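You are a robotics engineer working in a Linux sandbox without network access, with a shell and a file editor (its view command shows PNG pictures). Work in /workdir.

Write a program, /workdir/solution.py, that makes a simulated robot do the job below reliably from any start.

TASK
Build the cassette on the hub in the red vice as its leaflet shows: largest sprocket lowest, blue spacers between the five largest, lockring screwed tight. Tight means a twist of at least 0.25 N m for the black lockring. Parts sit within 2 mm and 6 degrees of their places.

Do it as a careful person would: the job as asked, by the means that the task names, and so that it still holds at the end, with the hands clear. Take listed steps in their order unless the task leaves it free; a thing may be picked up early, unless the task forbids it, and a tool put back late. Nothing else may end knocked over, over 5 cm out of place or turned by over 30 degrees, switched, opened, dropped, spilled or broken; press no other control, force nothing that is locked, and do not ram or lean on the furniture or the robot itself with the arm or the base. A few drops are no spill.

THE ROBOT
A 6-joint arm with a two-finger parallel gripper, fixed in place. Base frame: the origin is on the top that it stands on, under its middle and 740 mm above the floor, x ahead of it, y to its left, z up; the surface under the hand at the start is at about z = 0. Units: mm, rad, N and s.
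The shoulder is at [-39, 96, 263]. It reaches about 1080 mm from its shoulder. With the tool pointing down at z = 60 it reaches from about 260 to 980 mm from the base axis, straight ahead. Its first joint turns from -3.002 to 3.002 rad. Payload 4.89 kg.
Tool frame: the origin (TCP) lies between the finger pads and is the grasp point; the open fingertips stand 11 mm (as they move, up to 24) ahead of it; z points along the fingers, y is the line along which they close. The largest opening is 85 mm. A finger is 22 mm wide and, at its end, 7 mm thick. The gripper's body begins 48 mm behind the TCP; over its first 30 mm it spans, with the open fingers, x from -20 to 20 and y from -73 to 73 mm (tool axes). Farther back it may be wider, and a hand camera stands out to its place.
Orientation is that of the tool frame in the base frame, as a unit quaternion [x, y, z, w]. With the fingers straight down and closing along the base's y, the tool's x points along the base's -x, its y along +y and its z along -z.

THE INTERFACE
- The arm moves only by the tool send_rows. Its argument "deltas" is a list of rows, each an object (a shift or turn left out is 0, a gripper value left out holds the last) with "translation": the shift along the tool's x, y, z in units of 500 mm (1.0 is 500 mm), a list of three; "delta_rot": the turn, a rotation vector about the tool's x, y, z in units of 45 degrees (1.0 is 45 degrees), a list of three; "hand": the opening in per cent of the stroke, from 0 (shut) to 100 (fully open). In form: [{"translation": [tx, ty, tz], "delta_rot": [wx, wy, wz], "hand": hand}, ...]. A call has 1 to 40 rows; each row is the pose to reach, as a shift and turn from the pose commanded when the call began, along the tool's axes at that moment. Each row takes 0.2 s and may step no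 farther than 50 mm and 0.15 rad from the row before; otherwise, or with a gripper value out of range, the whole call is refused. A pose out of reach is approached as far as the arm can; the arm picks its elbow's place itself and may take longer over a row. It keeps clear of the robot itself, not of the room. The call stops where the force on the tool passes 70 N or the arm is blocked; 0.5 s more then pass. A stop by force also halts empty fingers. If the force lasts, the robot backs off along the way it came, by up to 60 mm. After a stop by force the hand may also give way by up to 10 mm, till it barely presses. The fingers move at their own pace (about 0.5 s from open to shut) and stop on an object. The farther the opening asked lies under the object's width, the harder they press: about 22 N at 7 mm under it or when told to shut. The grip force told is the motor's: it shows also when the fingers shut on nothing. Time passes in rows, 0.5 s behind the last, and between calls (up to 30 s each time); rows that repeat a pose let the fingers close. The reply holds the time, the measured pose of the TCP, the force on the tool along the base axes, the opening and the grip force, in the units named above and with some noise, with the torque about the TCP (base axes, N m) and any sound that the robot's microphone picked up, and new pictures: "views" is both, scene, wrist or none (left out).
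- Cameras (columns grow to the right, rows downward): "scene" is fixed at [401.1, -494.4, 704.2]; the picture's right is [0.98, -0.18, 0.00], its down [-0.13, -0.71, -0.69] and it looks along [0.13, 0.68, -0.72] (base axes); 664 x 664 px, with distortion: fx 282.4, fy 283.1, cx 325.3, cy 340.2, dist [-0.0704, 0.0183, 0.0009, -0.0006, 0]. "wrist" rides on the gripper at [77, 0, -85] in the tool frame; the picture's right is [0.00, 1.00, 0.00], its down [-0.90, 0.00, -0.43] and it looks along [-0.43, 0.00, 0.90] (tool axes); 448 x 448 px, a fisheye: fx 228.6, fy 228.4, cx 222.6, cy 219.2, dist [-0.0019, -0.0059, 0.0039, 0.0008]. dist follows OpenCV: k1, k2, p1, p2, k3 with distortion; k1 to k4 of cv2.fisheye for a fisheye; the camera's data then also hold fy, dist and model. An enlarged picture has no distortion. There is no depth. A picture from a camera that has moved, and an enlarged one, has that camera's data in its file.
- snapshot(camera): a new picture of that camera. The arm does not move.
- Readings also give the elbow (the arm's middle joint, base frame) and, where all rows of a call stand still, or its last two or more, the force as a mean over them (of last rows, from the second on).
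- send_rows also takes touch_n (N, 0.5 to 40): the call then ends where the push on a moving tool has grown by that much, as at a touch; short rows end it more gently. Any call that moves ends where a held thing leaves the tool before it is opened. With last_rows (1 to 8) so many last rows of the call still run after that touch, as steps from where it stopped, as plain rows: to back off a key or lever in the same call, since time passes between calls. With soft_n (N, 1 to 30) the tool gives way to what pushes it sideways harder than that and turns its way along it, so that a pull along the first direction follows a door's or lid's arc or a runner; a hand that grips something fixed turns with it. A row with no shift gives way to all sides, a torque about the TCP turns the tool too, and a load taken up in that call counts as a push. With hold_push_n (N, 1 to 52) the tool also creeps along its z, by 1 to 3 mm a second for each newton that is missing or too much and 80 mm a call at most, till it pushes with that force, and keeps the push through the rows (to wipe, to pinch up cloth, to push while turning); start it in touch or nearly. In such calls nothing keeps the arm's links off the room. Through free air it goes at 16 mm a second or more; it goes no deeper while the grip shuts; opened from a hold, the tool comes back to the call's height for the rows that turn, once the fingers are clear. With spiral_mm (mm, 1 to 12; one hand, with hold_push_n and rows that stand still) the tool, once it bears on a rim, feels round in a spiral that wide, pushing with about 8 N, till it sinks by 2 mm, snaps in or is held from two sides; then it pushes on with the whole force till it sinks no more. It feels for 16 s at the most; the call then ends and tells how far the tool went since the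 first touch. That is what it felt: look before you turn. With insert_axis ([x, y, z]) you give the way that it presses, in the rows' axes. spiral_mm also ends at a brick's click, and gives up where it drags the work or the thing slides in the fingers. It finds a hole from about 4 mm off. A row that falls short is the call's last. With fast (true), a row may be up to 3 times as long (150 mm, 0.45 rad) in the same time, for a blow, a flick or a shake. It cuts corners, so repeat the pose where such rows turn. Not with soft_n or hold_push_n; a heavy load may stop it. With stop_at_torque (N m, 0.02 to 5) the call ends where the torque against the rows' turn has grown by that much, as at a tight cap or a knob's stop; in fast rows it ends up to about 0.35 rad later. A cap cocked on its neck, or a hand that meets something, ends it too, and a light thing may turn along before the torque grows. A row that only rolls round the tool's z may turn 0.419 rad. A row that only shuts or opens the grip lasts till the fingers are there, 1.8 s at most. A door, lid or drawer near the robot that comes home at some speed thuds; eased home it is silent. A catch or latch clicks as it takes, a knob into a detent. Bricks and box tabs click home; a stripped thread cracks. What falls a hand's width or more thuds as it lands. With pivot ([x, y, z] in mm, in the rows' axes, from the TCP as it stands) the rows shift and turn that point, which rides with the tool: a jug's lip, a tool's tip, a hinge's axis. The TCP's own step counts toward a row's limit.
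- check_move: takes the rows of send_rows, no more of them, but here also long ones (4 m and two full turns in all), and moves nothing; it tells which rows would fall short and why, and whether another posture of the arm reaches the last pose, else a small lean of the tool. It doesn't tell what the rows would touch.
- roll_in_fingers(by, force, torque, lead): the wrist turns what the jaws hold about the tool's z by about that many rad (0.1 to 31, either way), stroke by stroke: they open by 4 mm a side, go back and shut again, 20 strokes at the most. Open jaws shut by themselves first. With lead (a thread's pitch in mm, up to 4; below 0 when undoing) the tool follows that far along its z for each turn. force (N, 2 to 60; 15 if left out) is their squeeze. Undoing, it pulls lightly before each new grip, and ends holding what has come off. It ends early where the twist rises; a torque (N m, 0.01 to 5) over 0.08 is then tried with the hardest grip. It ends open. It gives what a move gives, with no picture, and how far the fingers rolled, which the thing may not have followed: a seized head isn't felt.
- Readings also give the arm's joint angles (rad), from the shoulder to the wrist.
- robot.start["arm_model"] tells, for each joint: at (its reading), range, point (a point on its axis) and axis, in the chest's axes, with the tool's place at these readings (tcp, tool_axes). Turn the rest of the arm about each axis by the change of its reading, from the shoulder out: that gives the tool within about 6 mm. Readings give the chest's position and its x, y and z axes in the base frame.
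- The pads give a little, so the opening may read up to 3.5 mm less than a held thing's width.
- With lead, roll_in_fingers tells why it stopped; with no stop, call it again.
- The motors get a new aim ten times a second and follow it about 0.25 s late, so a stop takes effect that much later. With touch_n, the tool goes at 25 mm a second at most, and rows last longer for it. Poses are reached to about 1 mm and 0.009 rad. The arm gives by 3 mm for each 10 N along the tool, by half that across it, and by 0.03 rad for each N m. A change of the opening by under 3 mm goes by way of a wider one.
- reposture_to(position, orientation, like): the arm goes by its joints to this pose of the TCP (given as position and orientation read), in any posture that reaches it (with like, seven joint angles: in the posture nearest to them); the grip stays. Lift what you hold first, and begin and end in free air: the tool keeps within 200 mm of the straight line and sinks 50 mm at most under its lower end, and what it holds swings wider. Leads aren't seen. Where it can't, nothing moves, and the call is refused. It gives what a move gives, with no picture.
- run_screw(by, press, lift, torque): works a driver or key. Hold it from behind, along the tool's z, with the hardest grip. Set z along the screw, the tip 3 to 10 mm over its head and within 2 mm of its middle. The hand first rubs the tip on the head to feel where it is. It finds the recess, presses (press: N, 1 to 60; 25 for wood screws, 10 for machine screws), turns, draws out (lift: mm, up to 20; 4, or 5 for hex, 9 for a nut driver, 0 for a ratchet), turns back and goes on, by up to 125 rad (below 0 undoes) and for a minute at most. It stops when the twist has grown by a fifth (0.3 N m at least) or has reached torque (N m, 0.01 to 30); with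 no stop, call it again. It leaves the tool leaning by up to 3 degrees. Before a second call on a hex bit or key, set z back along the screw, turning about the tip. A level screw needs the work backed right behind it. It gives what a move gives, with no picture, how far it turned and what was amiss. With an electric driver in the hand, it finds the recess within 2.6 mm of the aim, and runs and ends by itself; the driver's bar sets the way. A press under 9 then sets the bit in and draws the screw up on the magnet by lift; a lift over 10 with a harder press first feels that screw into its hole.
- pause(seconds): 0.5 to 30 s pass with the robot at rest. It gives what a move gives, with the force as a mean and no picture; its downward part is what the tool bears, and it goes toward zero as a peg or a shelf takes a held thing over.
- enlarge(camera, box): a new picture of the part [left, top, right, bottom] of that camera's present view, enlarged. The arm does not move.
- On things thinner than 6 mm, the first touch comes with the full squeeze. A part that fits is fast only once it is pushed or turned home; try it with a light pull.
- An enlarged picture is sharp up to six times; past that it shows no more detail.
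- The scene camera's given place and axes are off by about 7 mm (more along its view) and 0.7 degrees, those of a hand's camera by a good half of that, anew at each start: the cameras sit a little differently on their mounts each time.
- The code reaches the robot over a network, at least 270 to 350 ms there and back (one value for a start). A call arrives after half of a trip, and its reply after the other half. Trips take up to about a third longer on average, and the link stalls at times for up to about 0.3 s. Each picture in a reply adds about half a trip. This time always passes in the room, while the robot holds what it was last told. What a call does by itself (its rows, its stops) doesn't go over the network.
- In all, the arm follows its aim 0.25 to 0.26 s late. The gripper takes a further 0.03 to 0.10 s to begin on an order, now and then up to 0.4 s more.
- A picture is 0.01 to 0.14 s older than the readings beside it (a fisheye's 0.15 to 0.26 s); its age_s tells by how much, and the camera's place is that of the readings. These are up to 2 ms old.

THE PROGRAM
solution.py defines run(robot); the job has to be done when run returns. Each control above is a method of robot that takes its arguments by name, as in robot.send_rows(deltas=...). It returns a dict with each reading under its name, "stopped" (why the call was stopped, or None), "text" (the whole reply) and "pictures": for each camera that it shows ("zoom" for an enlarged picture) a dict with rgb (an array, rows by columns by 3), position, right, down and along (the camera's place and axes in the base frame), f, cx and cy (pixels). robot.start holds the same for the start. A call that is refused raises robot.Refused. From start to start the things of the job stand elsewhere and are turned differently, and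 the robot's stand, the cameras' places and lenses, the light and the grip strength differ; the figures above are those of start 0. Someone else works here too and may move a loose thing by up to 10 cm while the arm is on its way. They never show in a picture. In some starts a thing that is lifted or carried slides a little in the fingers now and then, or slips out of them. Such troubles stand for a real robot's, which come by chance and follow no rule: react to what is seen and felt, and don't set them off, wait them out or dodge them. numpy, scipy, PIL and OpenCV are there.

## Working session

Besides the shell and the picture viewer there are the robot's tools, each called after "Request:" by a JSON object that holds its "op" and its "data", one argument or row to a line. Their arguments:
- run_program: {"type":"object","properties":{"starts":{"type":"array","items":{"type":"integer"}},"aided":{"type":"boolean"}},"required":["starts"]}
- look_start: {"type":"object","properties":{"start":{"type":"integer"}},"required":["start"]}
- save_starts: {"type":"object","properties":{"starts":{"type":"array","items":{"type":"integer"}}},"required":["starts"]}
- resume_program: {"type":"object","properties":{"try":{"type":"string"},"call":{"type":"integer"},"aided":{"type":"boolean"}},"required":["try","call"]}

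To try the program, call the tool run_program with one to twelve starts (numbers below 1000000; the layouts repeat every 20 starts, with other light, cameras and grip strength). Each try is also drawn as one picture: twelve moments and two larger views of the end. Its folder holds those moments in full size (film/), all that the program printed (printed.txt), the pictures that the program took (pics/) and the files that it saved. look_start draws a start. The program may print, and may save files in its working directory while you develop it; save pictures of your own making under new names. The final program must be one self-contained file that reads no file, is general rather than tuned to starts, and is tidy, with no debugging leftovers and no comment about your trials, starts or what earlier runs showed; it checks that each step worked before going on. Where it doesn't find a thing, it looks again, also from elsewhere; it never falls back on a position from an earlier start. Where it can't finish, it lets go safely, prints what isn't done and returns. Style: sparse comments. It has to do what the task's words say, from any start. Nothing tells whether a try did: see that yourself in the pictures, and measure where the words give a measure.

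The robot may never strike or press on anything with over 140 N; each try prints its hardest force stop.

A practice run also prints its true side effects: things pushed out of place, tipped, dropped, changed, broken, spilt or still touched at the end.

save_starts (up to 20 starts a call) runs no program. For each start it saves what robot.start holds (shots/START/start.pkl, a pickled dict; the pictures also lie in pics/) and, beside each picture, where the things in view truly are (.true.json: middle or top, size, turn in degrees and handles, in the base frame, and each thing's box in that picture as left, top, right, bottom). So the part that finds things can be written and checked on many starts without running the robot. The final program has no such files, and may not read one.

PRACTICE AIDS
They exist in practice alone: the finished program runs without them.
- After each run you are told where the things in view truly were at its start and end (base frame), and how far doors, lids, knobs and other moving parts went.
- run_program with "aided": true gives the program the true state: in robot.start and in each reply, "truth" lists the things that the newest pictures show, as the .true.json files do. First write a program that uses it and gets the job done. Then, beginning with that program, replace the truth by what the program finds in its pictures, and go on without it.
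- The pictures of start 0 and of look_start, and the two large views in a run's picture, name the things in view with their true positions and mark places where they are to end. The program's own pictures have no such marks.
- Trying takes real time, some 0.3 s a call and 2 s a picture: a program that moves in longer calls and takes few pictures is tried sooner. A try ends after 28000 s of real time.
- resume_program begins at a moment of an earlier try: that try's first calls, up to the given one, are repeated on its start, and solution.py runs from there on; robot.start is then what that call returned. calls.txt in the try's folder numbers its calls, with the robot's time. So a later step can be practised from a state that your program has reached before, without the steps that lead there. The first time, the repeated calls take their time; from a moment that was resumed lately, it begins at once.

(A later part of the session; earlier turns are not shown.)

```bash
cd /workdir && sed -n 420,780p src/b_robot.py
```

```text
        tips = np.array([[[x, side * y, 0] for x in range(-11, 12) for y in out] for side in (1, -1)])

        def footing(yaw):
            """How free the ground is where the fingertips would come down."""
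            rgb, ok = sample(pic, tips @ turn('z', yaw).T + part.p)
            under = colours(rgb, ok, self.white)
            score = 30 * ((under['bench'] + under['wood']).mean() - 1)
            if rails is None:
                clutter = np.log(rgb.mean(-1) + 5).std(1).max()
                slope = abs(math.sin(yaw - azimuth(part.normal))) if part.tilted else 0.0
                return score - 100 * clutter - 60 * slope
            off = abs(wrap(yaw - rails, math.pi))
            return score - 5 * off - 10 * max(0.0, 14 - (kind.width / 2 * math.cos(off) - 11 * math.sin(off)))

        def merit(plan):
            yaw, lean = plan
            tool = self.grasp_pose(kind, part, yaw, lean)
            clearance, twist = self.clearance(tool, kind.width + 10), abs(wrist_turn(tool))
            score = min(clearance, 20) + 3 * min(clearance - 6, 0) - lean_cost[lean] - 3 * twist - 100 * (twist > 2.6)
            if kind.teeth:
                score -= 15 * (abs(wrap(yaw + self.hub.yaw - part.yaw - azimuth(self.hub.p))) > 2.4)
            return score + footing(yaw) - 25 * sum(abs(wrap(yaw - bad, math.pi)) < 0.4 for bad in self.bad_grips)
        plans = [(along + yaw, lean) for lean in lean_cost for yaw in grip_turns(kind, part, lean)]
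        for plan in sorted(plans, key=merit, reverse=True)[:30]:
            if self.arm.reaches(self.grasp_pose(kind, part, *plan)):
                dbg(' plan', deg(plan[0]), plan[1], 'rails', None if rails is None else deg(rails), 'merit', merit(plan), 'clear', self.clearance(self.grasp_pose(kind, part, *plan), kind.width + 10))  #D
                return plan
        raise Trouble(f'the {kind.name} is out of reach')

    def straddle(self, kind, part, grasp):
        """Brings the open fingers down on both sides of a part; how far below its top they get."""
        arm = self.arm
        # The fingers reach farther as they shut, so close to the ground the open ones first feel for it.
        low = lies_low(kind, part)
        opening = min(kind.width + (6 if low else 10), STROKE)
        growth = (fingertips(opening) - fingertips(kind.width)) * (grasp.R[:, 2] @ part.normal)
        arm.move(grasp.shifted(9 * part.normal), step=5, touch_n=4, gap=opening)
        for _ in range(3):
            reached = arm.move(arm.trimmed(grasp.shifted(-growth * low * part.normal)), step=2, touch_n=4)
            miss = grasp.R.T @ (arm.tool.p - grasp.p)
            if low or not reached or (abs(miss[2]) < 0.7 and abs(miss).max() < 1.6):
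                break
        dbg(' down', miss, reached)  #D
        if low or not reached:
            arm.move(arm.aim.shifted(growth * part.normal), step=2)
        return kind.bite if reached else kind.bite + miss[2] - growth

    def pick(self, kind, part, pic, plan=None):
        """Takes up a part and gives its pose in the hand."""
        arm = self.arm
        plan = plan or self.plan_grasp(kind, part, pic)
        opening = min(kind.width + 10, STROKE)
        near = self.grasp_pose(kind, part, *plan).shifted(25 * part.normal)
        self.travel(self.overhead(near), gap=opening)
        guard = {'touch_n': 8} if self.clearance(near.shifted(-25 * part.normal), opening) < 8 else {}
        if not arm.move(near, **guard):
            self.bad_grips.append(plan[0])
            raise Mishap('the way to it is blocked')
        seen, quality = self.refit(arm.look(part.p, kind.radius + 8), kind, part, 6)
        dbg(' again', seen.p, deg(seen.yaw), deg(seen.tilt), quality)  #D
        if quality < 0.4 or (kind.teeth and abs(wrap(seen.yaw - part.yaw, math.tau / kind.teeth)) > 0.06):
            raise Mishap('it has moved')
        grasp = self.grasp_pose(kind, seen, *plan)
        depth = self.straddle(kind, seen, grasp)
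        if depth < 2.0 and seen.tilted:
            depth = self.straddle(kind, seen, grasp.shifted(4 * heading(azimuth(seen.normal)) - 4 * seen.tilt * UP))
        if depth > 0.8:
            arm.grip(kind.width - 6)
        dbg(' gripped', arm.gap, kind.width, arm.reply['grip_force'], (arm.tool.inverse() * seen).p, arm.reply['contact_force'])  #D
        if not self.holding(kind):
            self.bad_grips.append(plan[0])
            raise Mishap('the fingers did not get hold of it')
        self.resting = arm.aim
        self.seen = [s for s in self.seen if apart(s[2], part.p) > 20]
        held = arm.tool.inverse() * seen
        held.p[1] = 0.0
        if not lies_low(kind, seen):
            arm.grip(0)
        self.carry(kind, arm.move(arm.aim.shifted(12 * UP), step=4))
        if lies_low(kind, seen) and not by_corner(kind, seen, plan[1]):
            arm.grip(0)
            dbg(' shut', arm.gap - kind.width, arm.reply['grip_force'])  #D
            self.carry(kind)
        return held

    def holding(self, kind):
        return kind.width - 5 < self.arm.gap < 2 * kind.radius + 2 and self.arm.reply['grip_force'] > 5

    def carry(self, kind, arrived=True):
        if not self.holding(kind):
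            raise Mishap('it slipped out')
        if not arrived:
            raise Mishap('the arm was stopped')

    def let_go(self, kind):
        """Lays a held part down at its resting place, and lifts the open hand clear."""
        arm = self.arm
        if self.resting is not None and self.holding(kind):
            if apart(arm.aim.p, self.resting.p) > 3:
                self.travel(self.resting.shifted(30 * UP))
            arm.move(self.resting, step=3, touch_n=3)
            self.seen.append((kind, 1.0, self.resting.p))
        if arm.gap < kind.width + 4:
            arm.grip(min(kind.width + 10, STROKE))
        self.resting = None
        self.rise()

    def rise(self):
        if self.arm.aim.p[2] < self.cruise - 3:
            self.arm.move(self.overhead(self.arm.aim))

    def bare_spot(self):
        """The middle of the widest stretch of bare bench in easy reach."""
        free = 4 * cv2.distanceTransform(cv2.morphologyEx(self.bare, cv2.MORPH_CLOSE, disc(2)), cv2.DIST_L2, 3)
        reach, from_hub = (np.linalg.norm((self.bench - p)[..., :2], axis=-1) for p in (self.arm.foot, self.hub.p))
        found = peaks(free * (abs(reach - 570) < 130) * (from_hub < 400) * (self.room > 200), self.bench, 50, 60, 1)
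        dbg(' spot', found)  #D
        if not found:
            raise Trouble('there is no room to turn a part over')
        return found[0][1]

    def turn_over(self, kind, part, pic):
        """Takes a part from the bare bench with a steep lean, and leans back till it topples off its edge."""
        arm, spot, shape = self.arm, self.bare_spot(), FACE_DOWN.get(kind, kind)
        held = self.pick(shape, part, pic)
        swing = azimuth(spot) - azimuth(part.p)
        self.resting = level(spot + (shape.height - 2) * UP, part.yaw + swing) * held.inverse()
        self.let_go(kind)
        part, pic = self.inspect(kind, spot, (shape.height,)) or (None, None)
        if part is None or part.tilted or not upside_down(pic, kind, part):
            raise Mishap('it has moved')
        # The wrist swings out sideways, away from the hub.
        aside = azimuth(spot) + math.copysign(math.pi / 2, wrap(azimuth(spot) - azimuth(self.hub.p)))
        yaw = min(grip_turns(shape, part, STEEP), key=lambda t: abs(wrap(t - aside)))
        held = self.pick(shape, part, pic, (yaw, STEEP))
        R = turn('z', yaw + math.pi) @ DOWN @ turn('y', STEEP_BACK)
        on_edge = Pose(spot + (kind.radius - 4) * UP - R @ held.p, R)
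        self.carry(kind, arm.move(arm.aim.shifted(30 * UP), on_edge.shifted(25 * UP)))
        self.resting = on_edge
        self.let_go(kind)

    # ------------------------------------------------------------ putting on

    def in_hand(self, kind, held, search):
        """Measures afresh how a part lies between the fingers."""
        arm = self.arm
        pic = arm.look((arm.tool * held).p, kind.radius + search + 2)
        guess = arm.tool * held
        pose, quality = self.refit(pic, kind, guess, search)
        dbg(' in hand', (arm.tool.inverse() * pose).p, 'moved', (arm.tool.inverse() * pose).p - held.p, 'tilt', deg(pose.tilt), 'dyaw', deg(wrap(pose.yaw - guess.yaw)), quality, arm.gap)  #D
        if quality < 0.4:
            raise Mishap('it has shifted in the fingers')
        return arm.tool.inverse() * pose

    def onto_hub(self, kind, held, yaw, underside):
        """The tool's pose that sets the held part level on the hub's axis, its underside at that height."""
        return level([self.hub.p[0], self.hub.p[1], underside + kind.height], yaw) * held.inverse()

    def part_yaw(self, kind, held):
        """A sprocket goes on turned as the leaflet draws it, or by whole splines from that."""
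        def feasible(yaw):
            tool = self.onto_hub(kind, held, yaw, self.hub.p[2])
            return abs(wrist_turn(tool)) < 2.5 and (tool.tilt < 0.4 or self.arm.reaches(tool))
        if kind.teeth:
            yaws = self.hub.yaw + SPLINE * np.array([0, 1, -1, 2, -2, 3, -3, 4, -4])
            return next(filter(feasible, yaws), self.hub.yaw)
        tool = self.arm.tool
        return (tool * held).yaw + wrap(azimuth(self.hub.p) - tool.yaw)

    def lowest(self, kind, held):
        """How low a held part's underside can go before it seats or the fingertips meet a sprocket."""
        if kind is LOCKRING:
            return self.hub.p[2]
        corners = np.array([[x, y * self.arm.gap / 2, fingertips(self.arm.gap)] for x in (-11, 11) for y in (-1, 1)])
        overhang = -((corners - held.p) @ held.R[:, 2]).min() - kind.height
        if self.built and self.built[-1] is SPACER:
            overhang -= SPACER.height
        return self.stack_top + (max(overhang, 0.0) if self.built else 0.0)

    def lower(self, kind, held, yaw):
        """Lowers a held part from just over the hub; whether it is far enough on to be let go."""
        arm, top, lowest = self.arm, self.hub.p[2], self.lowest(kind, held)

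        def underside():
            return (arm.tool * held).p[2] - kind.height
        arm.move(*(arm.trimmed(self.onto_hub(kind, held, yaw, z)) for z in (max(top, lowest) + 1.5, lowest - 1.5)),
                 step=2, touch_n=5)
        dbg(' lowered: top', underside() - top, 'lowest', underside() - lowest, 'xy', ((arm.tool * held).p - self.hub.p)[:2], arm.reply['contact_force'])  #D
        if lowest < top + 0.7 and underside() > min(lowest + 0.6, top - 2) and self.holding(kind):
            arm.feel_in(2)
            dbg(' felt: top', underside() - top, 'lowest', underside() - lowest, 'xy', ((arm.tool * held).p - self.hub.p)[:2], arm.reply['contact_force'])  #D
        if lowest + 1.5 < underside() < top - 3 and self.holding(kind):
            arm.move(arm.aim.shifted((lowest - 1 - underside()) * UP), step=2, touch_n=8)
            dbg(' pushed: lowest', underside() - lowest)  #D
        self.carry(kind)
        return apart((arm.tool * held).p, self.hub.p) < 2.5 and underside() < max(top - 3, lowest + 0.8)

    def slide_on(self, kind, held):
        """Carries a part over the axle and lets it go on the splines or the thread; gives its turn."""
        arm, top = self.arm, self.hub.p[2]
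        over = self.onto_hub(kind, held, self.part_yaw(kind, held), top + AXLE_TOP + 14)
        self.carry(kind, self.travel(over.shifted(50 * over.R[:, 0] * [1, 1, 0])))
        held = self.in_hand(kind, held, 10)
        yaw = self.part_yaw(kind, held)
        self.carry(kind, arm.move(self.onto_hub(kind, held, yaw, top + AXLE_TOP + 8)))
        for twist in (0.0, 0.04, -0.04, 0.0):
            arm.move(self.onto_hub(kind, held, yaw + twist, max(top, self.lowest(kind, held)) + 3), step=5, touch_n=4)
            self.carry(kind)
            held = self.in_hand(kind, held, 4)
            dbg(' off', (arm.tool * held).p - self.hub.p, deg(wrap((arm.tool * held).yaw - yaw)), deg((arm.tool * held).tilt))  #D
            if self.lower(kind, held, yaw + twist):
                arm.grip(min(kind.width + 9, STROKE))
                self.resting = None
                return yaw
            arm.move(arm.aim.shifted(4 * UP), step=2)
        raise Mishap('it does not go on')

    def seated(self, kind, yaw):
        """Whether the picture shows the part lying flat at its height in the stack."""
        want = level([self.hub.p[0], self.hub.p[1], self.stack_top + kind.height], yaw)
        pic = self.arm.look(want.p, kind.radius + 6)

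        def visible(edges):
            return edges[~self.behind_hub(pic, placed(edges, want), 0.8)]
        rim = visible(kind.rim)
        if kind.teeth:
            pose, quality = fit(pic, rim, want, (10, 7, 5, 3, 2))
        else:
            pose, _ = fit(pic, rim, want, (14, 10, 8), free=(2,))
            face = placed(visible(outline(kind.radius - 1, around(60))), pose)
            quality = colours(*sample(pic, face[None]), self.white)['blue'].mean()
        rise = pose.p[2] - want.p[2]
        dbg(' seated', rise, 'yaw', deg(wrap(pose.yaw - yaw)), 'tilt', deg(pose.tilt), quality, len(rim))  #D
        return quality > 0.42 and -2.6 < rise < (0.4 if kind.teeth else 2.0) and not pose.tilted

    def on_hub(self, kind):
        heights = np.linspace(self.hub.p[2], self.stack_top, 3) + kind.height
        return next(filter(None, (self.inspect(kind, self.hub.p, heights, view) for view in (0, 3, 4))), None)

    def press_home(self, kind, yaw):
        """Pushes a part down the splines with the fingertips; whether they get down to its proper height."""
        arm, gap, top = self.arm, 37.5, self.stack_top + kind.height
        centre = self.hub.p * [1, 1, 0] + fingertips(gap) * UP
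        above = hand_down(centre + (self.hub.p[2] + AXLE_TOP + 5) * UP, yaw)
        arm.move(above)
        arm.grip(gap)
        arm.move(arm.trimmed(hand_down(centre + (top - 5) * UP, yaw)), step=2, touch_n=7)
        felt = arm.tool.p[2] - fingertips(gap) - top
        dbg(' pressed', felt, arm.gap, arm.reply['contact_force'])  #D
        arm.move(above, step=8)
        arm.grip(STROKE)
        return felt < 0.5

    def seat(self, kind, yaw):
        """Checks that a part has gone all the way down, and pushes it there if it hangs."""
        if self.seated(kind, yaw):
            return
        found = self.on_hub(kind)
        if found and apart(found[0].p, self.hub.p) > 1.5:
            raise Mishap('it lies askew on the hub')
        down = any(self.press_home(kind, azimuth(self.hub.p) + side) for side in (0, 0.8, -0.8))
        if not (down and self.seated(kind, yaw)):
            raise Mishap('it is not seated')

    def put_on(self, kind, part, pic):
        if kind is not LOCKRING:
            self.seat(kind, self.slide_on(kind, self.pick(kind, part, pic)))
            return
        if apart(part.p, self.hub.p) > 1.5:
            self.slide_on(kind, self.pick(kind, part, pic))
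        self.screw_down()

    # ------------------------------------------------------------ the lockring

    def ring_height(self, guess):
        """How far the lockring's top stands over the splines."""
        pic = self.arm.look(self.hub.p + guess * UP, 30)
        ring, quality = match_part(pic, LOCKRING, level(self.hub.p + guess * UP), self.white, 4)
        dbg(' ring', ring.p - self.hub.p, deg(ring.tilt), quality)  #D
        if quality < 0.4 or apart(ring.p, self.hub.p) > 3:
            raise Mishap('it is not on the thread')
        return ring.p[2] - self.hub.p[2]

    def screw_down(self):
        """Turns the lockring in short runs, looks at its height after each, and tightens it once it is down."""
        arm, torque = self.arm, 0.4
        height = self.ring_height(LOCKRING.height)
        for _ in range(9):
            hold = hand_down(self.hub.p + UP * (height - 5.7 + fingertips(LOCKRING.width)), arm.aim.yaw)
            arm.move(hold.shifted(3 * UP), step=8, touch_n=5, gap=52)
            arm.move(arm.trimmed(hold), step=2, touch_n=5)
            mark(self, 'roll')  #D
            left = (height - LOCKRING_HOME) / THREAD_PITCH * math.tau
            reply = arm.roll(min(12.5, left - 4)) if left > 10 else arm.roll(10.0, torque=torque)
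            dbg(' rolled', reply.get('fingers rolled'), reply.get('strokes'), reply['stopped'], arm.tool.p, arm.gap)  #D
            sunk = reply.get('fingers rolled', 0.0) / math.tau * THREAD_PITCH
            height = self.ring_height(max(height - sunk, LOCKRING_HOME))
            if reply['stopped'] and height > LOCKRING_HOME + 1.5:
                print('The lockring binds before it is down, so it is undone and started afresh.')
                arm.roll(-6.0)
                arm.grip(52)
                height = self.ring_height(height)
            elif left <= 10:
                if 'torque asked for' in reply['text']:
                    return
                torque = max(torque - 0.03, 0.31)
        raise Trouble('the lockring did not come tight')

    # ------------------------------------------------------------ the whole

    def add(self, kind):
        """Fits one part. After a mishap it is taken from wherever it then lies, which may be on the hub."""
        fallen, self.bad_grips = None, []
        for attempt in range(10):
            mark(self, kind.name)  #D
            try:
                part, pic = fallen or self.locate(kind)
                if attempt and upside_down(pic, kind, part):
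                    self.turn_over(kind, part, pic)
                    raise Mishap('it lay upside down')
                self.put_on(kind, part, pic)
                return
            except Mishap as mishap:
                print(f'Trying the {kind.name} again: {mishap}.')
                dbg('MISHAP', mishap)  #D
            self.let_go(kind)
            fallen = None
            if apart(self.arm.tool.p, self.hub.p) < 130:
                fallen = self.on_hub(kind)
                if kind is not LOCKRING and self.seated(kind, (fallen[0] if fallen else self.hub).yaw):
                    return
        raise Trouble(f'the {kind.name} could not be fitted')

    def build(self):
        if self.hub is None:  #D
            self.find_hub()  #D
        #F self.find_hub()
        while self.to_do:
            kind = self.to_do[0]
            self.add(kind)
            self.built.append(kind)
        self.rise()


def run(robot):
    job = Job(robot)
    try:
        job.build()
        print('The cassette is built and its lockring is tight.')
    except (Trouble, robot.Refused) as trouble:
        print(f'Stopped: {trouble}. Not fitted:', ', '.join(kind.name for kind in job.to_do))
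        if job.to_do:
            job.let_go(job.to_do[0])
```

Request:
{"op": "run_program", "data": {
  "starts": [4032,4019,4014,4001,4005,4008]
}}

```text
start 4032: the program crashed; ended at 73 s after 35 calls; force stops 0; side effects: none; picture: runs/045_start4032/film.png
truly, at the start (base frame, mm): eighteen-tooth sprocket middle [282.0, 416.0, 15.0], turned 56.0 degrees; sprocket spacer middle [400.0, 680.0, 15.0], turned 32.0 degrees; seventeen-tooth sprocket middle [195.0, 475.0, 15.0], turned 56.0 degrees; sprocket spacer middle [549.0, 603.0, 15.0], turned 32.0 degrees; sixteen-tooth sprocket middle [109.0, 533.0, 15.0], turned 56.0 degrees; sprocket spacer middle [509.0, 666.0, 15.0], turned 32.0 degrees; fifteen-tooth sprocket middle [338.0, 499.0, 15.0], turned 56.0 degrees; sprocket spacer middle [469.0, 730.0, 15.0], turned 32.0 degrees; fourteen-tooth sprocket middle [251.0, 558.0, 15.0], turned 56.0 degrees; thirteen-tooth sprocket middle [165.0, 616.0, 16.0], turned 56.0 degrees; twelve-tooth sprocket middle [472.0, 566.0, 16.0], turned 32.0 degrees; black lockring middle [352.0, 751.0, 7.0], turned 70.0 degrees
truly, at the end (base frame, mm): eighteen-tooth sprocket middle [282.0, 416.0, 15.0], turned 56.0 degrees; sprocket spacer middle [400.0, 680.0, 15.0], turned 32.0 degrees; seventeen-tooth sprocket middle [195.0, 475.0, 15.0], turned 56.0 degrees; sprocket spacer middle [549.0, 603.0, 15.0], turned 32.0 degrees; sixteen-tooth sprocket middle [109.0, 533.0, 15.0], turned 56.0 degrees; sprocket spacer middle [509.0, 666.0, 15.0], turned 32.0 degrees; fifteen-tooth sprocket middle [338.0, 499.0, 15.0], turned 56.0 degrees; sprocket spacer middle [469.0, 730.0, 15.0], turned 32.0 degrees; fourteen-tooth sprocket middle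 [251.0, 558.0, 15.0], turned 56.0 degrees; thirteen-tooth sprocket middle [165.0, 616.0, 16.0], turned 56.0 degrees; twelve-tooth sprocket middle [472.0, 566.0, 16.0], turned 32.0 degrees; black lockring middle [352.0, 751.0, 7.0], turned 70.0 degrees; sprocket rest middle [223.0, 517.0, 7.0], turned 56.0 degrees; planet cage middle [79.0, 316.0, 14.0], turned 45.0 degrees; gear ring middle [15.0, 380.0, 15.0], turned 45.0 degrees; spacer rest middle [473.0, 644.0, 7.0], turned 32.0 degrees
Traceback (most recent call last):
  File "solution.py", line 1338, in run
    _run(_Counted(robot))
    ~~~~^^^^^^^^^^^^^^^^^
  File "solution.py", line 1280, in run
    job.build()
    ~~~~~~~~~^^
  File "solution.py", line 1374, in _build
    self.add(kind)
    ~~~~~~~~^^^^^^
  File "solution.py", line 1253, in add
    self.put_on(kind, part, pic)
    ~~~~~~~~~~~^^^^^^^^^^^^^^^^^
  File "solution.py", line 1199, in put_on
    self.seat(kind, self.slide_on(kind, self.pick(kind, part, pic)))
                                        ~~~~~~~~~^^^^^^^^^^^^^^^^^
  File "solution.py", line 983, in pick
    plan = plan or self.plan_grasp(kind, part, pic)
                   ~~~~~~~~~~~~~~~^^^^^^^^^^^^^^^^^
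  File "solution.py", line 930, in plan_grasp
    leans = (0, 0.2, -0.2, 0.35, -0.35) + (0.55, -0.55) * lies_low(kind, part)
                                          ~~~~~~~~~~~~~~^~~~~~~~~~~~~~~~~~~~~~
TypeError: can't multiply sequence by non-int of type 'numpy.bool'

start 4019: the program crashed; ended at 69 s after 35 calls; force stops 0; side effects: none; picture: runs/045_start4019/film.png
truly, at the start (base frame, mm): eighteen-tooth sprocket middle [178.0, 416.0, 15.0], turned 31.0 degrees; sprocket spacer middle [383.0, 666.0, 15.0], turned 65.0 degrees; seventeen-tooth sprocket middle [124.0, 506.0, 15.0], turned 31.0 degrees; sprocket spacer middle [550.0, 681.0, 15.0], turned 65.0 degrees; sixteen-tooth sprocket middle [70.0, 594.0, 15.0], turned 31.0 degrees; sprocket spacer middle [482.0, 713.0, 15.0], turned 65.0 degrees; fifteen-tooth sprocket middle [264.0, 468.0, 15.0], turned 31.0 degrees; sprocket spacer middle [415.0, 745.0, 15.0], turned 65.0 degrees; fourteen-tooth sprocket middle [209.0, 558.0, 15.0], turned 31.0 degrees; thirteen-tooth sprocket middle [156.0, 646.0, 16.0], turned 31.0 degrees; twelve-tooth sprocket middle [505.0, 608.0, 16.0], turned 65.0 degrees; black lockring middle [310.0, 871.0, 7.0], turned 57.0 degrees
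truly, at the end (base frame, mm): eighteen-tooth sprocket middle [178.0, 416.0, 15.0], turned 31.0 degrees; sprocket spacer middle [383.0, 666.0, 15.0], turned 65.0 degrees; seventeen-tooth sprocket middle [124.0, 506.0, 15.0], turned 31.0 degrees; sprocket spacer middle [550.0, 681.0, 15.0], turned 65.0 degrees; sixteen-tooth sprocket middle [70.0, 594.0, 15.0], turned 31.0 degrees; sprocket spacer middle [482.0, 713.0, 15.0], turned 65.0 degrees; fifteen-tooth sprocket middle [264.0, 468.0, 15.0], turned 31.0 degrees; sprocket spacer middle [415.0, 745.0, 15.0], turned 65.0 degrees; fourteen-tooth sprocket middle [209.0, 558.0, 15.0], turned 31.0 degrees; thirteen-tooth sprocket middle [156.0, 646.0, 16.0], turned 31.0 degrees; twelve-tooth sprocket middle [505.0, 608.0, 16.0], turned 65.0 degrees; black lockring middle [310.0, 871.0, 7.0], turned 57.0 degrees; sprocket rest middle [166.0, 532.0, 7.0], turned 31.0 degrees; planet cage middle [79.0, 317.0, 14.0], turned 45.0 degrees; gear ring middle [15.0, 380.0, 15.0], turned 45.0 degrees; ball ring middle [-48.0, 444.0, 8.0], turned 45.0 degrees
Traceback (most recent call last):
  File "solution.py", line 1338, in run
    _run(_Counted(robot))
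    ~~~~^^^^^^^^^^^^^^^^^
  File "solution.py", line 1280, in run
    job.build()
    ~~~~~~~~~^^
  File "solution.py", line 1374, in _build
    self.add(kind)
    ~~~~~~~~^^^^^^
  File "solution.py", line 1253, in add
    self.put_on(kind, part, pic)
    ~~~~~~~~~~~^^^^^^^^^^^^^^^^^
  File "solution.py", line 1199, in put_on
    self.seat(kind, self.slide_on(kind, self.pick(kind, part, pic)))
                                        ~~~~~~~~~^^^^^^^^^^^^^^^^^
  File "solution.py", line 983, in pick
    plan = plan or self.plan_grasp(kind, part, pic)
                   ~~~~~~~~~~~~~~~^^^^^^^^^^^^^^^^^
  File "solution.py", line 930, in plan_grasp
    leans = (0, 0.2, -0.2, 0.35, -0.35) + (0.55, -0.55) * lies_low(kind, part)
                                          ~~~~~~~~~~~~~~^~~~~~~~~~~~~~~~~~~~~~
TypeError: can't multiply sequence by non-int of type 'numpy.bool'

start 4014: the program crashed; ended at 69 s after 35 calls; force stops 0; side effects: none; picture: runs/045_start4014/film.png
truly, at the start (base frame, mm): eighteen-tooth sprocket middle [357.0, 153.0, 15.0], turned -6.0 degrees; sprocket spacer middle [707.0, 296.0, 16.0], turned -21.0 degrees; seventeen-tooth sprocket middle [367.0, 258.0, 15.0], turned -6.0 degrees; sprocket spacer middle [736.0, 130.0, 16.0], turned -21.0 degrees; sixteen-tooth sprocket middle [377.0, 360.0, 15.0], turned -6.0 degrees; sprocket spacer middle [762.0, 200.0, 16.0], turned -21.0 degrees; fifteen-tooth sprocket middle [456.0, 143.0, 15.0], turned -6.0 degrees; sprocket spacer middle [789.0, 270.0, 16.0], turned -21.0 degrees; fourteen-tooth sprocket middle [467.0, 248.0, 15.0], turned -6.0 degrees; thirteen-tooth sprocket middle [477.0, 350.0, 16.0], turned -6.0 degrees; twelve-tooth sprocket middle [660.0,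 170.0, 16.0], turned -21.0 degrees; black lockring middle [624.0, 393.0, 7.0], turned -112.0 degrees; ball ring middle [230.0, 348.0, 8.0], turned 0.0 degrees; leaflet middle [25.0, 542.0, 133.0], turned 0.0 degrees; gear ring middle [230.0, 258.0, 15.0], turned 0.0 degrees; large ball cage middle [135.0, 383.0, 3.0], turned 0.0 degrees
truly, at the end (base frame, mm): eighteen-tooth sprocket middle [357.0, 153.0, 15.0], turned -6.0 degrees; sprocket spacer middle [707.0, 296.0, 16.0], turned -21.0 degrees; seventeen-tooth sprocket middle [367.0, 258.0, 15.0], turned -6.0 degrees; sprocket spacer middle [736.0, 130.0, 16.0], turned -21.0 degrees; sixteen-tooth sprocket middle [377.0, 360.0, 15.0], turned -6.0 degrees; sprocket spacer middle [762.0, 200.0, 16.0], turned -21.0 degrees; fifteen-tooth sprocket middle [456.0, 143.0, 15.0], turned -6.0 degrees; sprocket spacer middle [789.0, 270.0, 16.0], turned -21.0 degrees; fourteen-tooth sprocket middle [467.0, 248.0, 15.0], turned -6.0 degrees; thirteen-tooth sprocket middle [477.0, 350.0, 16.0], turned -6.0 degrees; twelve-tooth sprocket middle [660.0, 170.0, 16.0], turned -21.0 degrees; black lockring middle [624.0, 393.0, 7.0], turned -112.0 degrees; sprocket rest middle [417.0, 253.0, 7.0], turned -6.0 degrees; planet cage middle [230.0, 168.0, 14.0], turned 0.0 degrees; gear ring middle [230.0, 258.0, 15.0], turned 0.0 degrees; cage cover middle [135.0, 153.0, 3.0], turned 0.0 degrees
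Traceback (most recent call last):
  File "solution.py", line 1338, in run
    _run(_Counted(robot))
    ~~~~^^^^^^^^^^^^^^^^^
  File "solution.py", line 1280, in run
    job.build()
    ~~~~~~~~~^^
  File "solution.py", line 1374, in _build
    self.add(kind)
    ~~~~~~~~^^^^^^
  File "solution.py", line 1253, in add
    self.put_on(kind, part, pic)
    ~~~~~~~~~~~^^^^^^^^^^^^^^^^^
  File "solution.py", line 1199, in put_on
    self.seat(kind, self.slide_on(kind, self.pick(kind, part, pic)))
                                        ~~~~~~~~~^^^^^^^^^^^^^^^^^
  File "solution.py", line 983, in pick
    plan = plan or self.plan_grasp(kind, part, pic)
                   ~~~~~~~~~~~~~~~^^^^^^^^^^^^^^^^^
  File "solution.py", line 930, in plan_grasp
    leans = (0, 0.2, -0.2, 0.35, -0.35) + (0.55, -0.55) * lies_low(kind, part)
                                          ~~~~~~~~~~~~~~^~~~~~~~~~~~~~~~~~~~~~
TypeError: can't multiply sequence by non-int of type 'numpy.bool'

start 4001: the program crashed; ended at 69 s after 35 calls; force stops 0; side effects: none; picture: runs/045_start4001/film.png
truly, at the start (base frame, mm): eighteen-tooth sprocket middle [204.0, 382.0, 15.0], turned 44.0 degrees; sprocket spacer middle [370.0, 753.0, 15.0], turned 46.0 degrees; seventeen-tooth sprocket middle [131.0, 458.0, 15.0], turned 44.0 degrees; sprocket spacer middle [534.0, 713.0, 15.0], turned 46.0 degrees; sixteen-tooth sprocket middle [60.0, 533.0, 15.0], turned 44.0 degrees; sprocket spacer middle [480.0, 765.0, 15.0], turned 46.0 degrees; fifteen-tooth sprocket middle [276.0, 451.0, 15.0], turned 44.0 degrees; sprocket spacer middle [426.0, 818.0, 15.0], turned 46.0 degrees; fourteen-tooth sprocket middle [204.0, 527.0, 15.0], turned 44.0 degrees; thirteen-tooth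 sprocket middle [133.0, 601.0, 16.0], turned 44.0 degrees; twelve-tooth sprocket middle [467.0, 659.0, 16.0], turned 46.0 degrees; black lockring middle [273.0, 748.0, 7.0], turned 42.0 degrees
truly, at the end (base frame, mm): eighteen-tooth sprocket middle [204.0, 382.0, 15.0], turned 44.0 degrees; sprocket spacer middle [370.0, 753.0, 15.0], turned 46.0 degrees; seventeen-tooth sprocket middle [131.0, 458.0, 15.0], turned 44.0 degrees; sprocket spacer middle [534.0, 713.0, 15.0], turned 46.0 degrees; sixteen-tooth sprocket middle [60.0, 533.0, 15.0], turned 44.0 degrees; sprocket spacer middle [480.0, 765.0, 15.0], turned 46.0 degrees; fifteen-tooth sprocket middle [276.0, 451.0, 15.0], turned 44.0 degrees; sprocket spacer middle [426.0, 818.0, 15.0], turned 46.0 degrees; fourteen-tooth sprocket middle [204.0, 527.0, 15.0], turned 44.0 degrees; thirteen-tooth sprocket middle [133.0, 601.0, 16.0], turned 44.0 degrees; twelve-tooth sprocket middle [467.0, 659.0, 16.0], turned 46.0 degrees; black lockring middle [273.0, 748.0, 7.0], turned 42.0 degrees; sprocket rest middle [168.0, 492.0, 7.0], turned 44.0 degrees; planet cage middle [79.0, 316.0, 14.0], turned 45.0 degrees; gear ring middle [15.0, 380.0, 15.0], turned 45.0 degrees; cage cover middle [22.0, 239.0, 3.0], turned 45.0 degrees
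Traceback (most recent call last):
  File "solution.py", line 1338, in run
    _run(_Counted(robot))
    ~~~~^^^^^^^^^^^^^^^^^
  File "solution.py", line 1280, in run
    job.build()
    ~~~~~~~~~^^
  File "solution.py", line 1374, in _build
    self.add(kind)
    ~~~~~~~~^^^^^^
  File "solution.py", line 1253, in add
    self.put_on(kind, part, pic)
    ~~~~~~~~~~~^^^^^^^^^^^^^^^^^
  File "solution.py", line 1199, in put_on
    self.seat(kind, self.slide_on(kind, self.pick(kind, part, pic)))
                                        ~~~~~~~~~^^^^^^^^^^^^^^^^^
  File "solution.py", line 983, in pick
    plan = plan or self.plan_grasp(kind, part, pic)
                   ~~~~~~~~~~~~~~~^^^^^^^^^^^^^^^^^
  File "solution.py", line 930, in plan_grasp
    leans = (0, 0.2, -0.2, 0.35, -0.35) + (0.55, -0.55) * lies_low(kind, part)
                                          ~~~~~~~~~~~~~~^~~~~~~~~~~~~~~~~~~~~~
TypeError: can't multiply sequence by non-int of type 'numpy.bool'

start 4005: the program crashed; ended at 67 s after 35 calls; force stops 0; side effects: none; picture: runs/045_start4005/film.png
truly, at the start (base frame, mm): eighteen-tooth sprocket middle [338.0, 154.0, 15.0], turned -2.0 degrees; sprocket spacer middle [727.0, 274.0, 15.0], turned -35.0 degrees; seventeen-tooth sprocket middle [342.0, 259.0, 15.0], turned -2.0 degrees; sprocket spacer middle [714.0, 106.0, 15.0], turned -35.0 degrees; sixteen-tooth sprocket middle [345.0, 362.0, 15.0], turned -2.0 degrees; sprocket spacer middle [757.0, 167.0, 15.0], turned -35.0 degrees; fifteen-tooth sprocket middle [438.0, 151.0, 15.0], turned -2.0 degrees; sprocket spacer middle [800.0, 229.0, 15.0], turned -35.0 degrees; fourteen-tooth sprocket middle [442.0, 256.0, 15.0], turned -2.0 degrees; thirteen-tooth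 sprocket middle [445.0, 359.0, 16.0], turned -2.0 degrees; twelve-tooth sprocket middle [650.0, 163.0, 16.0], turned -35.0 degrees; black lockring middle [685.0, 399.0, 7.0], turned 33.0 degrees; leaflet middle [521.0, 547.0, 133.0], turned 0.0 degrees; ball ring middle [180.0, 348.0, 8.0], turned 0.0 degrees; leaflet middle [-25.0, 542.0, 133.0], turned 0.0 degrees; large ball cage middle [85.0, 383.0, 3.0], turned 0.0 degrees
truly, at the end (base frame, mm): eighteen-tooth sprocket middle [338.0, 154.0, 15.0], turned -2.0 degrees; sprocket spacer middle [727.0, 274.0, 15.0], turned -35.0 degrees; seventeen-tooth sprocket middle [342.0, 259.0, 15.0], turned -2.0 degrees; sprocket spacer middle [714.0, 106.0, 15.0], turned -35.0 degrees; sixteen-tooth sprocket middle [345.0, 362.0, 15.0], turned -2.0 degrees; sprocket spacer middle [757.0, 167.0, 15.0], turned -35.0 degrees; fifteen-tooth sprocket middle [438.0, 151.0, 15.0], turned -2.0 degrees; sprocket spacer middle [800.0, 229.0, 15.0], turned -35.0 degrees; fourteen-tooth sprocket middle [442.0, 256.0, 15.0], turned -2.0 degrees; thirteen-tooth sprocket middle [445.0, 359.0, 16.0], turned -2.0 degrees; twelve-tooth sprocket middle [650.0, 163.0, 16.0], turned -35.0 degrees; black lockring middle [685.0, 399.0, 7.0], turned 33.0 degrees; sprocket rest middle [392.0, 258.0, 7.0], turned -2.0 degrees; planet cage middle [180.0, 168.0, 14.0], turned 0.0 degrees; gear ring middle [180.0, 258.0, 15.0], turned 0.0 degrees; ball ring middle [180.0, 348.0, 8.0], turned 0.0 degrees
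Traceback (most recent call last):
  File "solution.py", line 1338, in run
    _run(_Counted(robot))
    ~~~~^^^^^^^^^^^^^^^^^
  File "solution.py", line 1280, in run
    job.build()
    ~~~~~~~~~^^
  File "solution.py", line 1374, in _build
    self.add(kind)
    ~~~~~~~~^^^^^^
  File "solution.py", line 1253, in add
    self.put_on(kind, part, pic)
    ~~~~~~~~~~~^^^^^^^^^^^^^^^^^
  File "solution.py", line 1199, in put_on
    self.seat(kind, self.slide_on(kind, self.pick(kind, part, pic)))
                                        ~~~~~~~~~^^^^^^^^^^^^^^^^^
  File "solution.py", line 983, in pick
    plan = plan or self.plan_grasp(kind, part, pic)
                   ~~~~~~~~~~~~~~~^^^^^^^^^^^^^^^^^
  File "solution.py", line 930, in plan_grasp
    leans = (0, 0.2, -0.2, 0.35, -0.35) + (0.55, -0.55) * lies_low(kind, part)
                                          ~~~~~~~~~~~~~~^~~~~~~~~~~~~~~~~~~~~~
TypeError: can't multiply sequence by non-int of type 'numpy.bool'

start 4008: the program crashed; ended at 71 s after 35 calls; force stops 0; side effects: none; picture: runs/045_start4008/film.png
truly, at the start (base frame, mm): eighteen-tooth sprocket middle [431.0, 27.0, 15.0], turned 27.0 degrees; sprocket spacer middle [746.0, 269.0, 16.0], turned -16.0 degrees; seventeen-tooth sprocket middle [383.0, 120.0, 15.0], turned 27.0 degrees; sprocket spacer middle [789.0, 107.0, 16.0], turned -16.0 degrees; sixteen-tooth sprocket middle [336.0, 212.0, 15.0], turned 27.0 degrees; sprocket spacer middle [809.0, 179.0, 16.0], turned -16.0 degrees; fifteen-tooth sprocket middle [520.0, 72.0, 15.0], turned 27.0 degrees; sprocket spacer middle [829.0, 251.0, 16.0], turned -16.0 degrees; fourteen-tooth sprocket middle [472.0, 166.0, 15.0], turned 27.0 degrees; thirteen-tooth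 sprocket middle [425.0, 258.0, 16.0], turned 27.0 degrees; twelve-tooth sprocket middle [710.0, 139.0, 16.0], turned -16.0 degrees; black lockring middle [717.0, 359.0, 7.0], turned 15.0 degrees; sprocket rest middle [427.0, 143.0, 7.0], turned 27.0 degrees; planet cage middle [229.0, 168.0, 14.0], turned 0.0 degrees; gear ring middle [229.0, 258.0, 15.0], turned 0.0 degrees; ball ring middle [229.0, 348.0, 8.0], turned 0.0 degrees
truly, at the end (base frame, mm): eighteen-tooth sprocket middle [431.0, 27.0, 15.0], turned 27.0 degrees; sprocket spacer middle [746.0, 269.0, 16.0], turned -16.0 degrees; seventeen-tooth sprocket middle [383.0, 120.0, 15.0], turned 27.0 degrees; sprocket spacer middle [789.0, 107.0, 16.0], turned -16.0 degrees; sixteen-tooth sprocket middle [336.0, 212.0, 15.0], turned 27.0 degrees; sprocket spacer middle [809.0, 179.0, 16.0], turned -16.0 degrees; fifteen-tooth sprocket middle [520.0, 72.0, 15.0], turned 27.0 degrees; sprocket spacer middle [829.0, 251.0, 16.0], turned -16.0 degrees; fourteen-tooth sprocket middle [472.0, 166.0, 15.0], turned 27.0 degrees; thirteen-tooth sprocket middle [425.0, 258.0, 16.0], turned 27.0 degrees; twelve-tooth sprocket middle [710.0, 139.0, 16.0], turned -16.0 degrees; black lockring middle [717.0, 359.0, 7.0], turned 15.0 degrees; sprocket rest middle [427.0, 143.0, 7.0], turned 27.0 degrees; planet cage middle [229.0, 168.0, 14.0], turned 0.0 degrees; gear ring middle [229.0, 258.0, 15.0], turned 0.0 degrees; cage cover middle [134.0, 153.0, 3.0], turned 0.0 degrees
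Traceback (most recent call last):
  File "solution.py", line 1338, in run
    _run(_Counted(robot))
    ~~~~^^^^^^^^^^^^^^^^^
  File "solution.py", line 1280, in run
    job.build()
    ~~~~~~~~~^^
  File "solution.py", line 1374, in _build
    self.add(kind)
    ~~~~~~~~^^^^^^
  File "solution.py", line 1253, in add
    self.put_on(kind, part, pic)
    ~~~~~~~~~~~^^^^^^^^^^^^^^^^^
  File "solution.py", line 1199, in put_on
    self.seat(kind, self.slide_on(kind, self.pick(kind, part, pic)))
                                        ~~~~~~~~~^^^^^^^^^^^^^^^^^
  File "solution.py", line 983, in pick
    plan = plan or self.plan_grasp(kind, part, pic)
                   ~~~~~~~~~~~~~~~^^^^^^^^^^^^^^^^^
  File "solution.py", line 930, in plan_grasp
    leans = (0, 0.2, -0.2, 0.35, -0.35) + (0.55, -0.55) * lies_low(kind, part)
                                          ~~~~~~~~~~~~~~^~~~~~~~~~~~~~~~~~~~~~
TypeError: can't multiply sequence by non-int of type 'numpy.bool'
```

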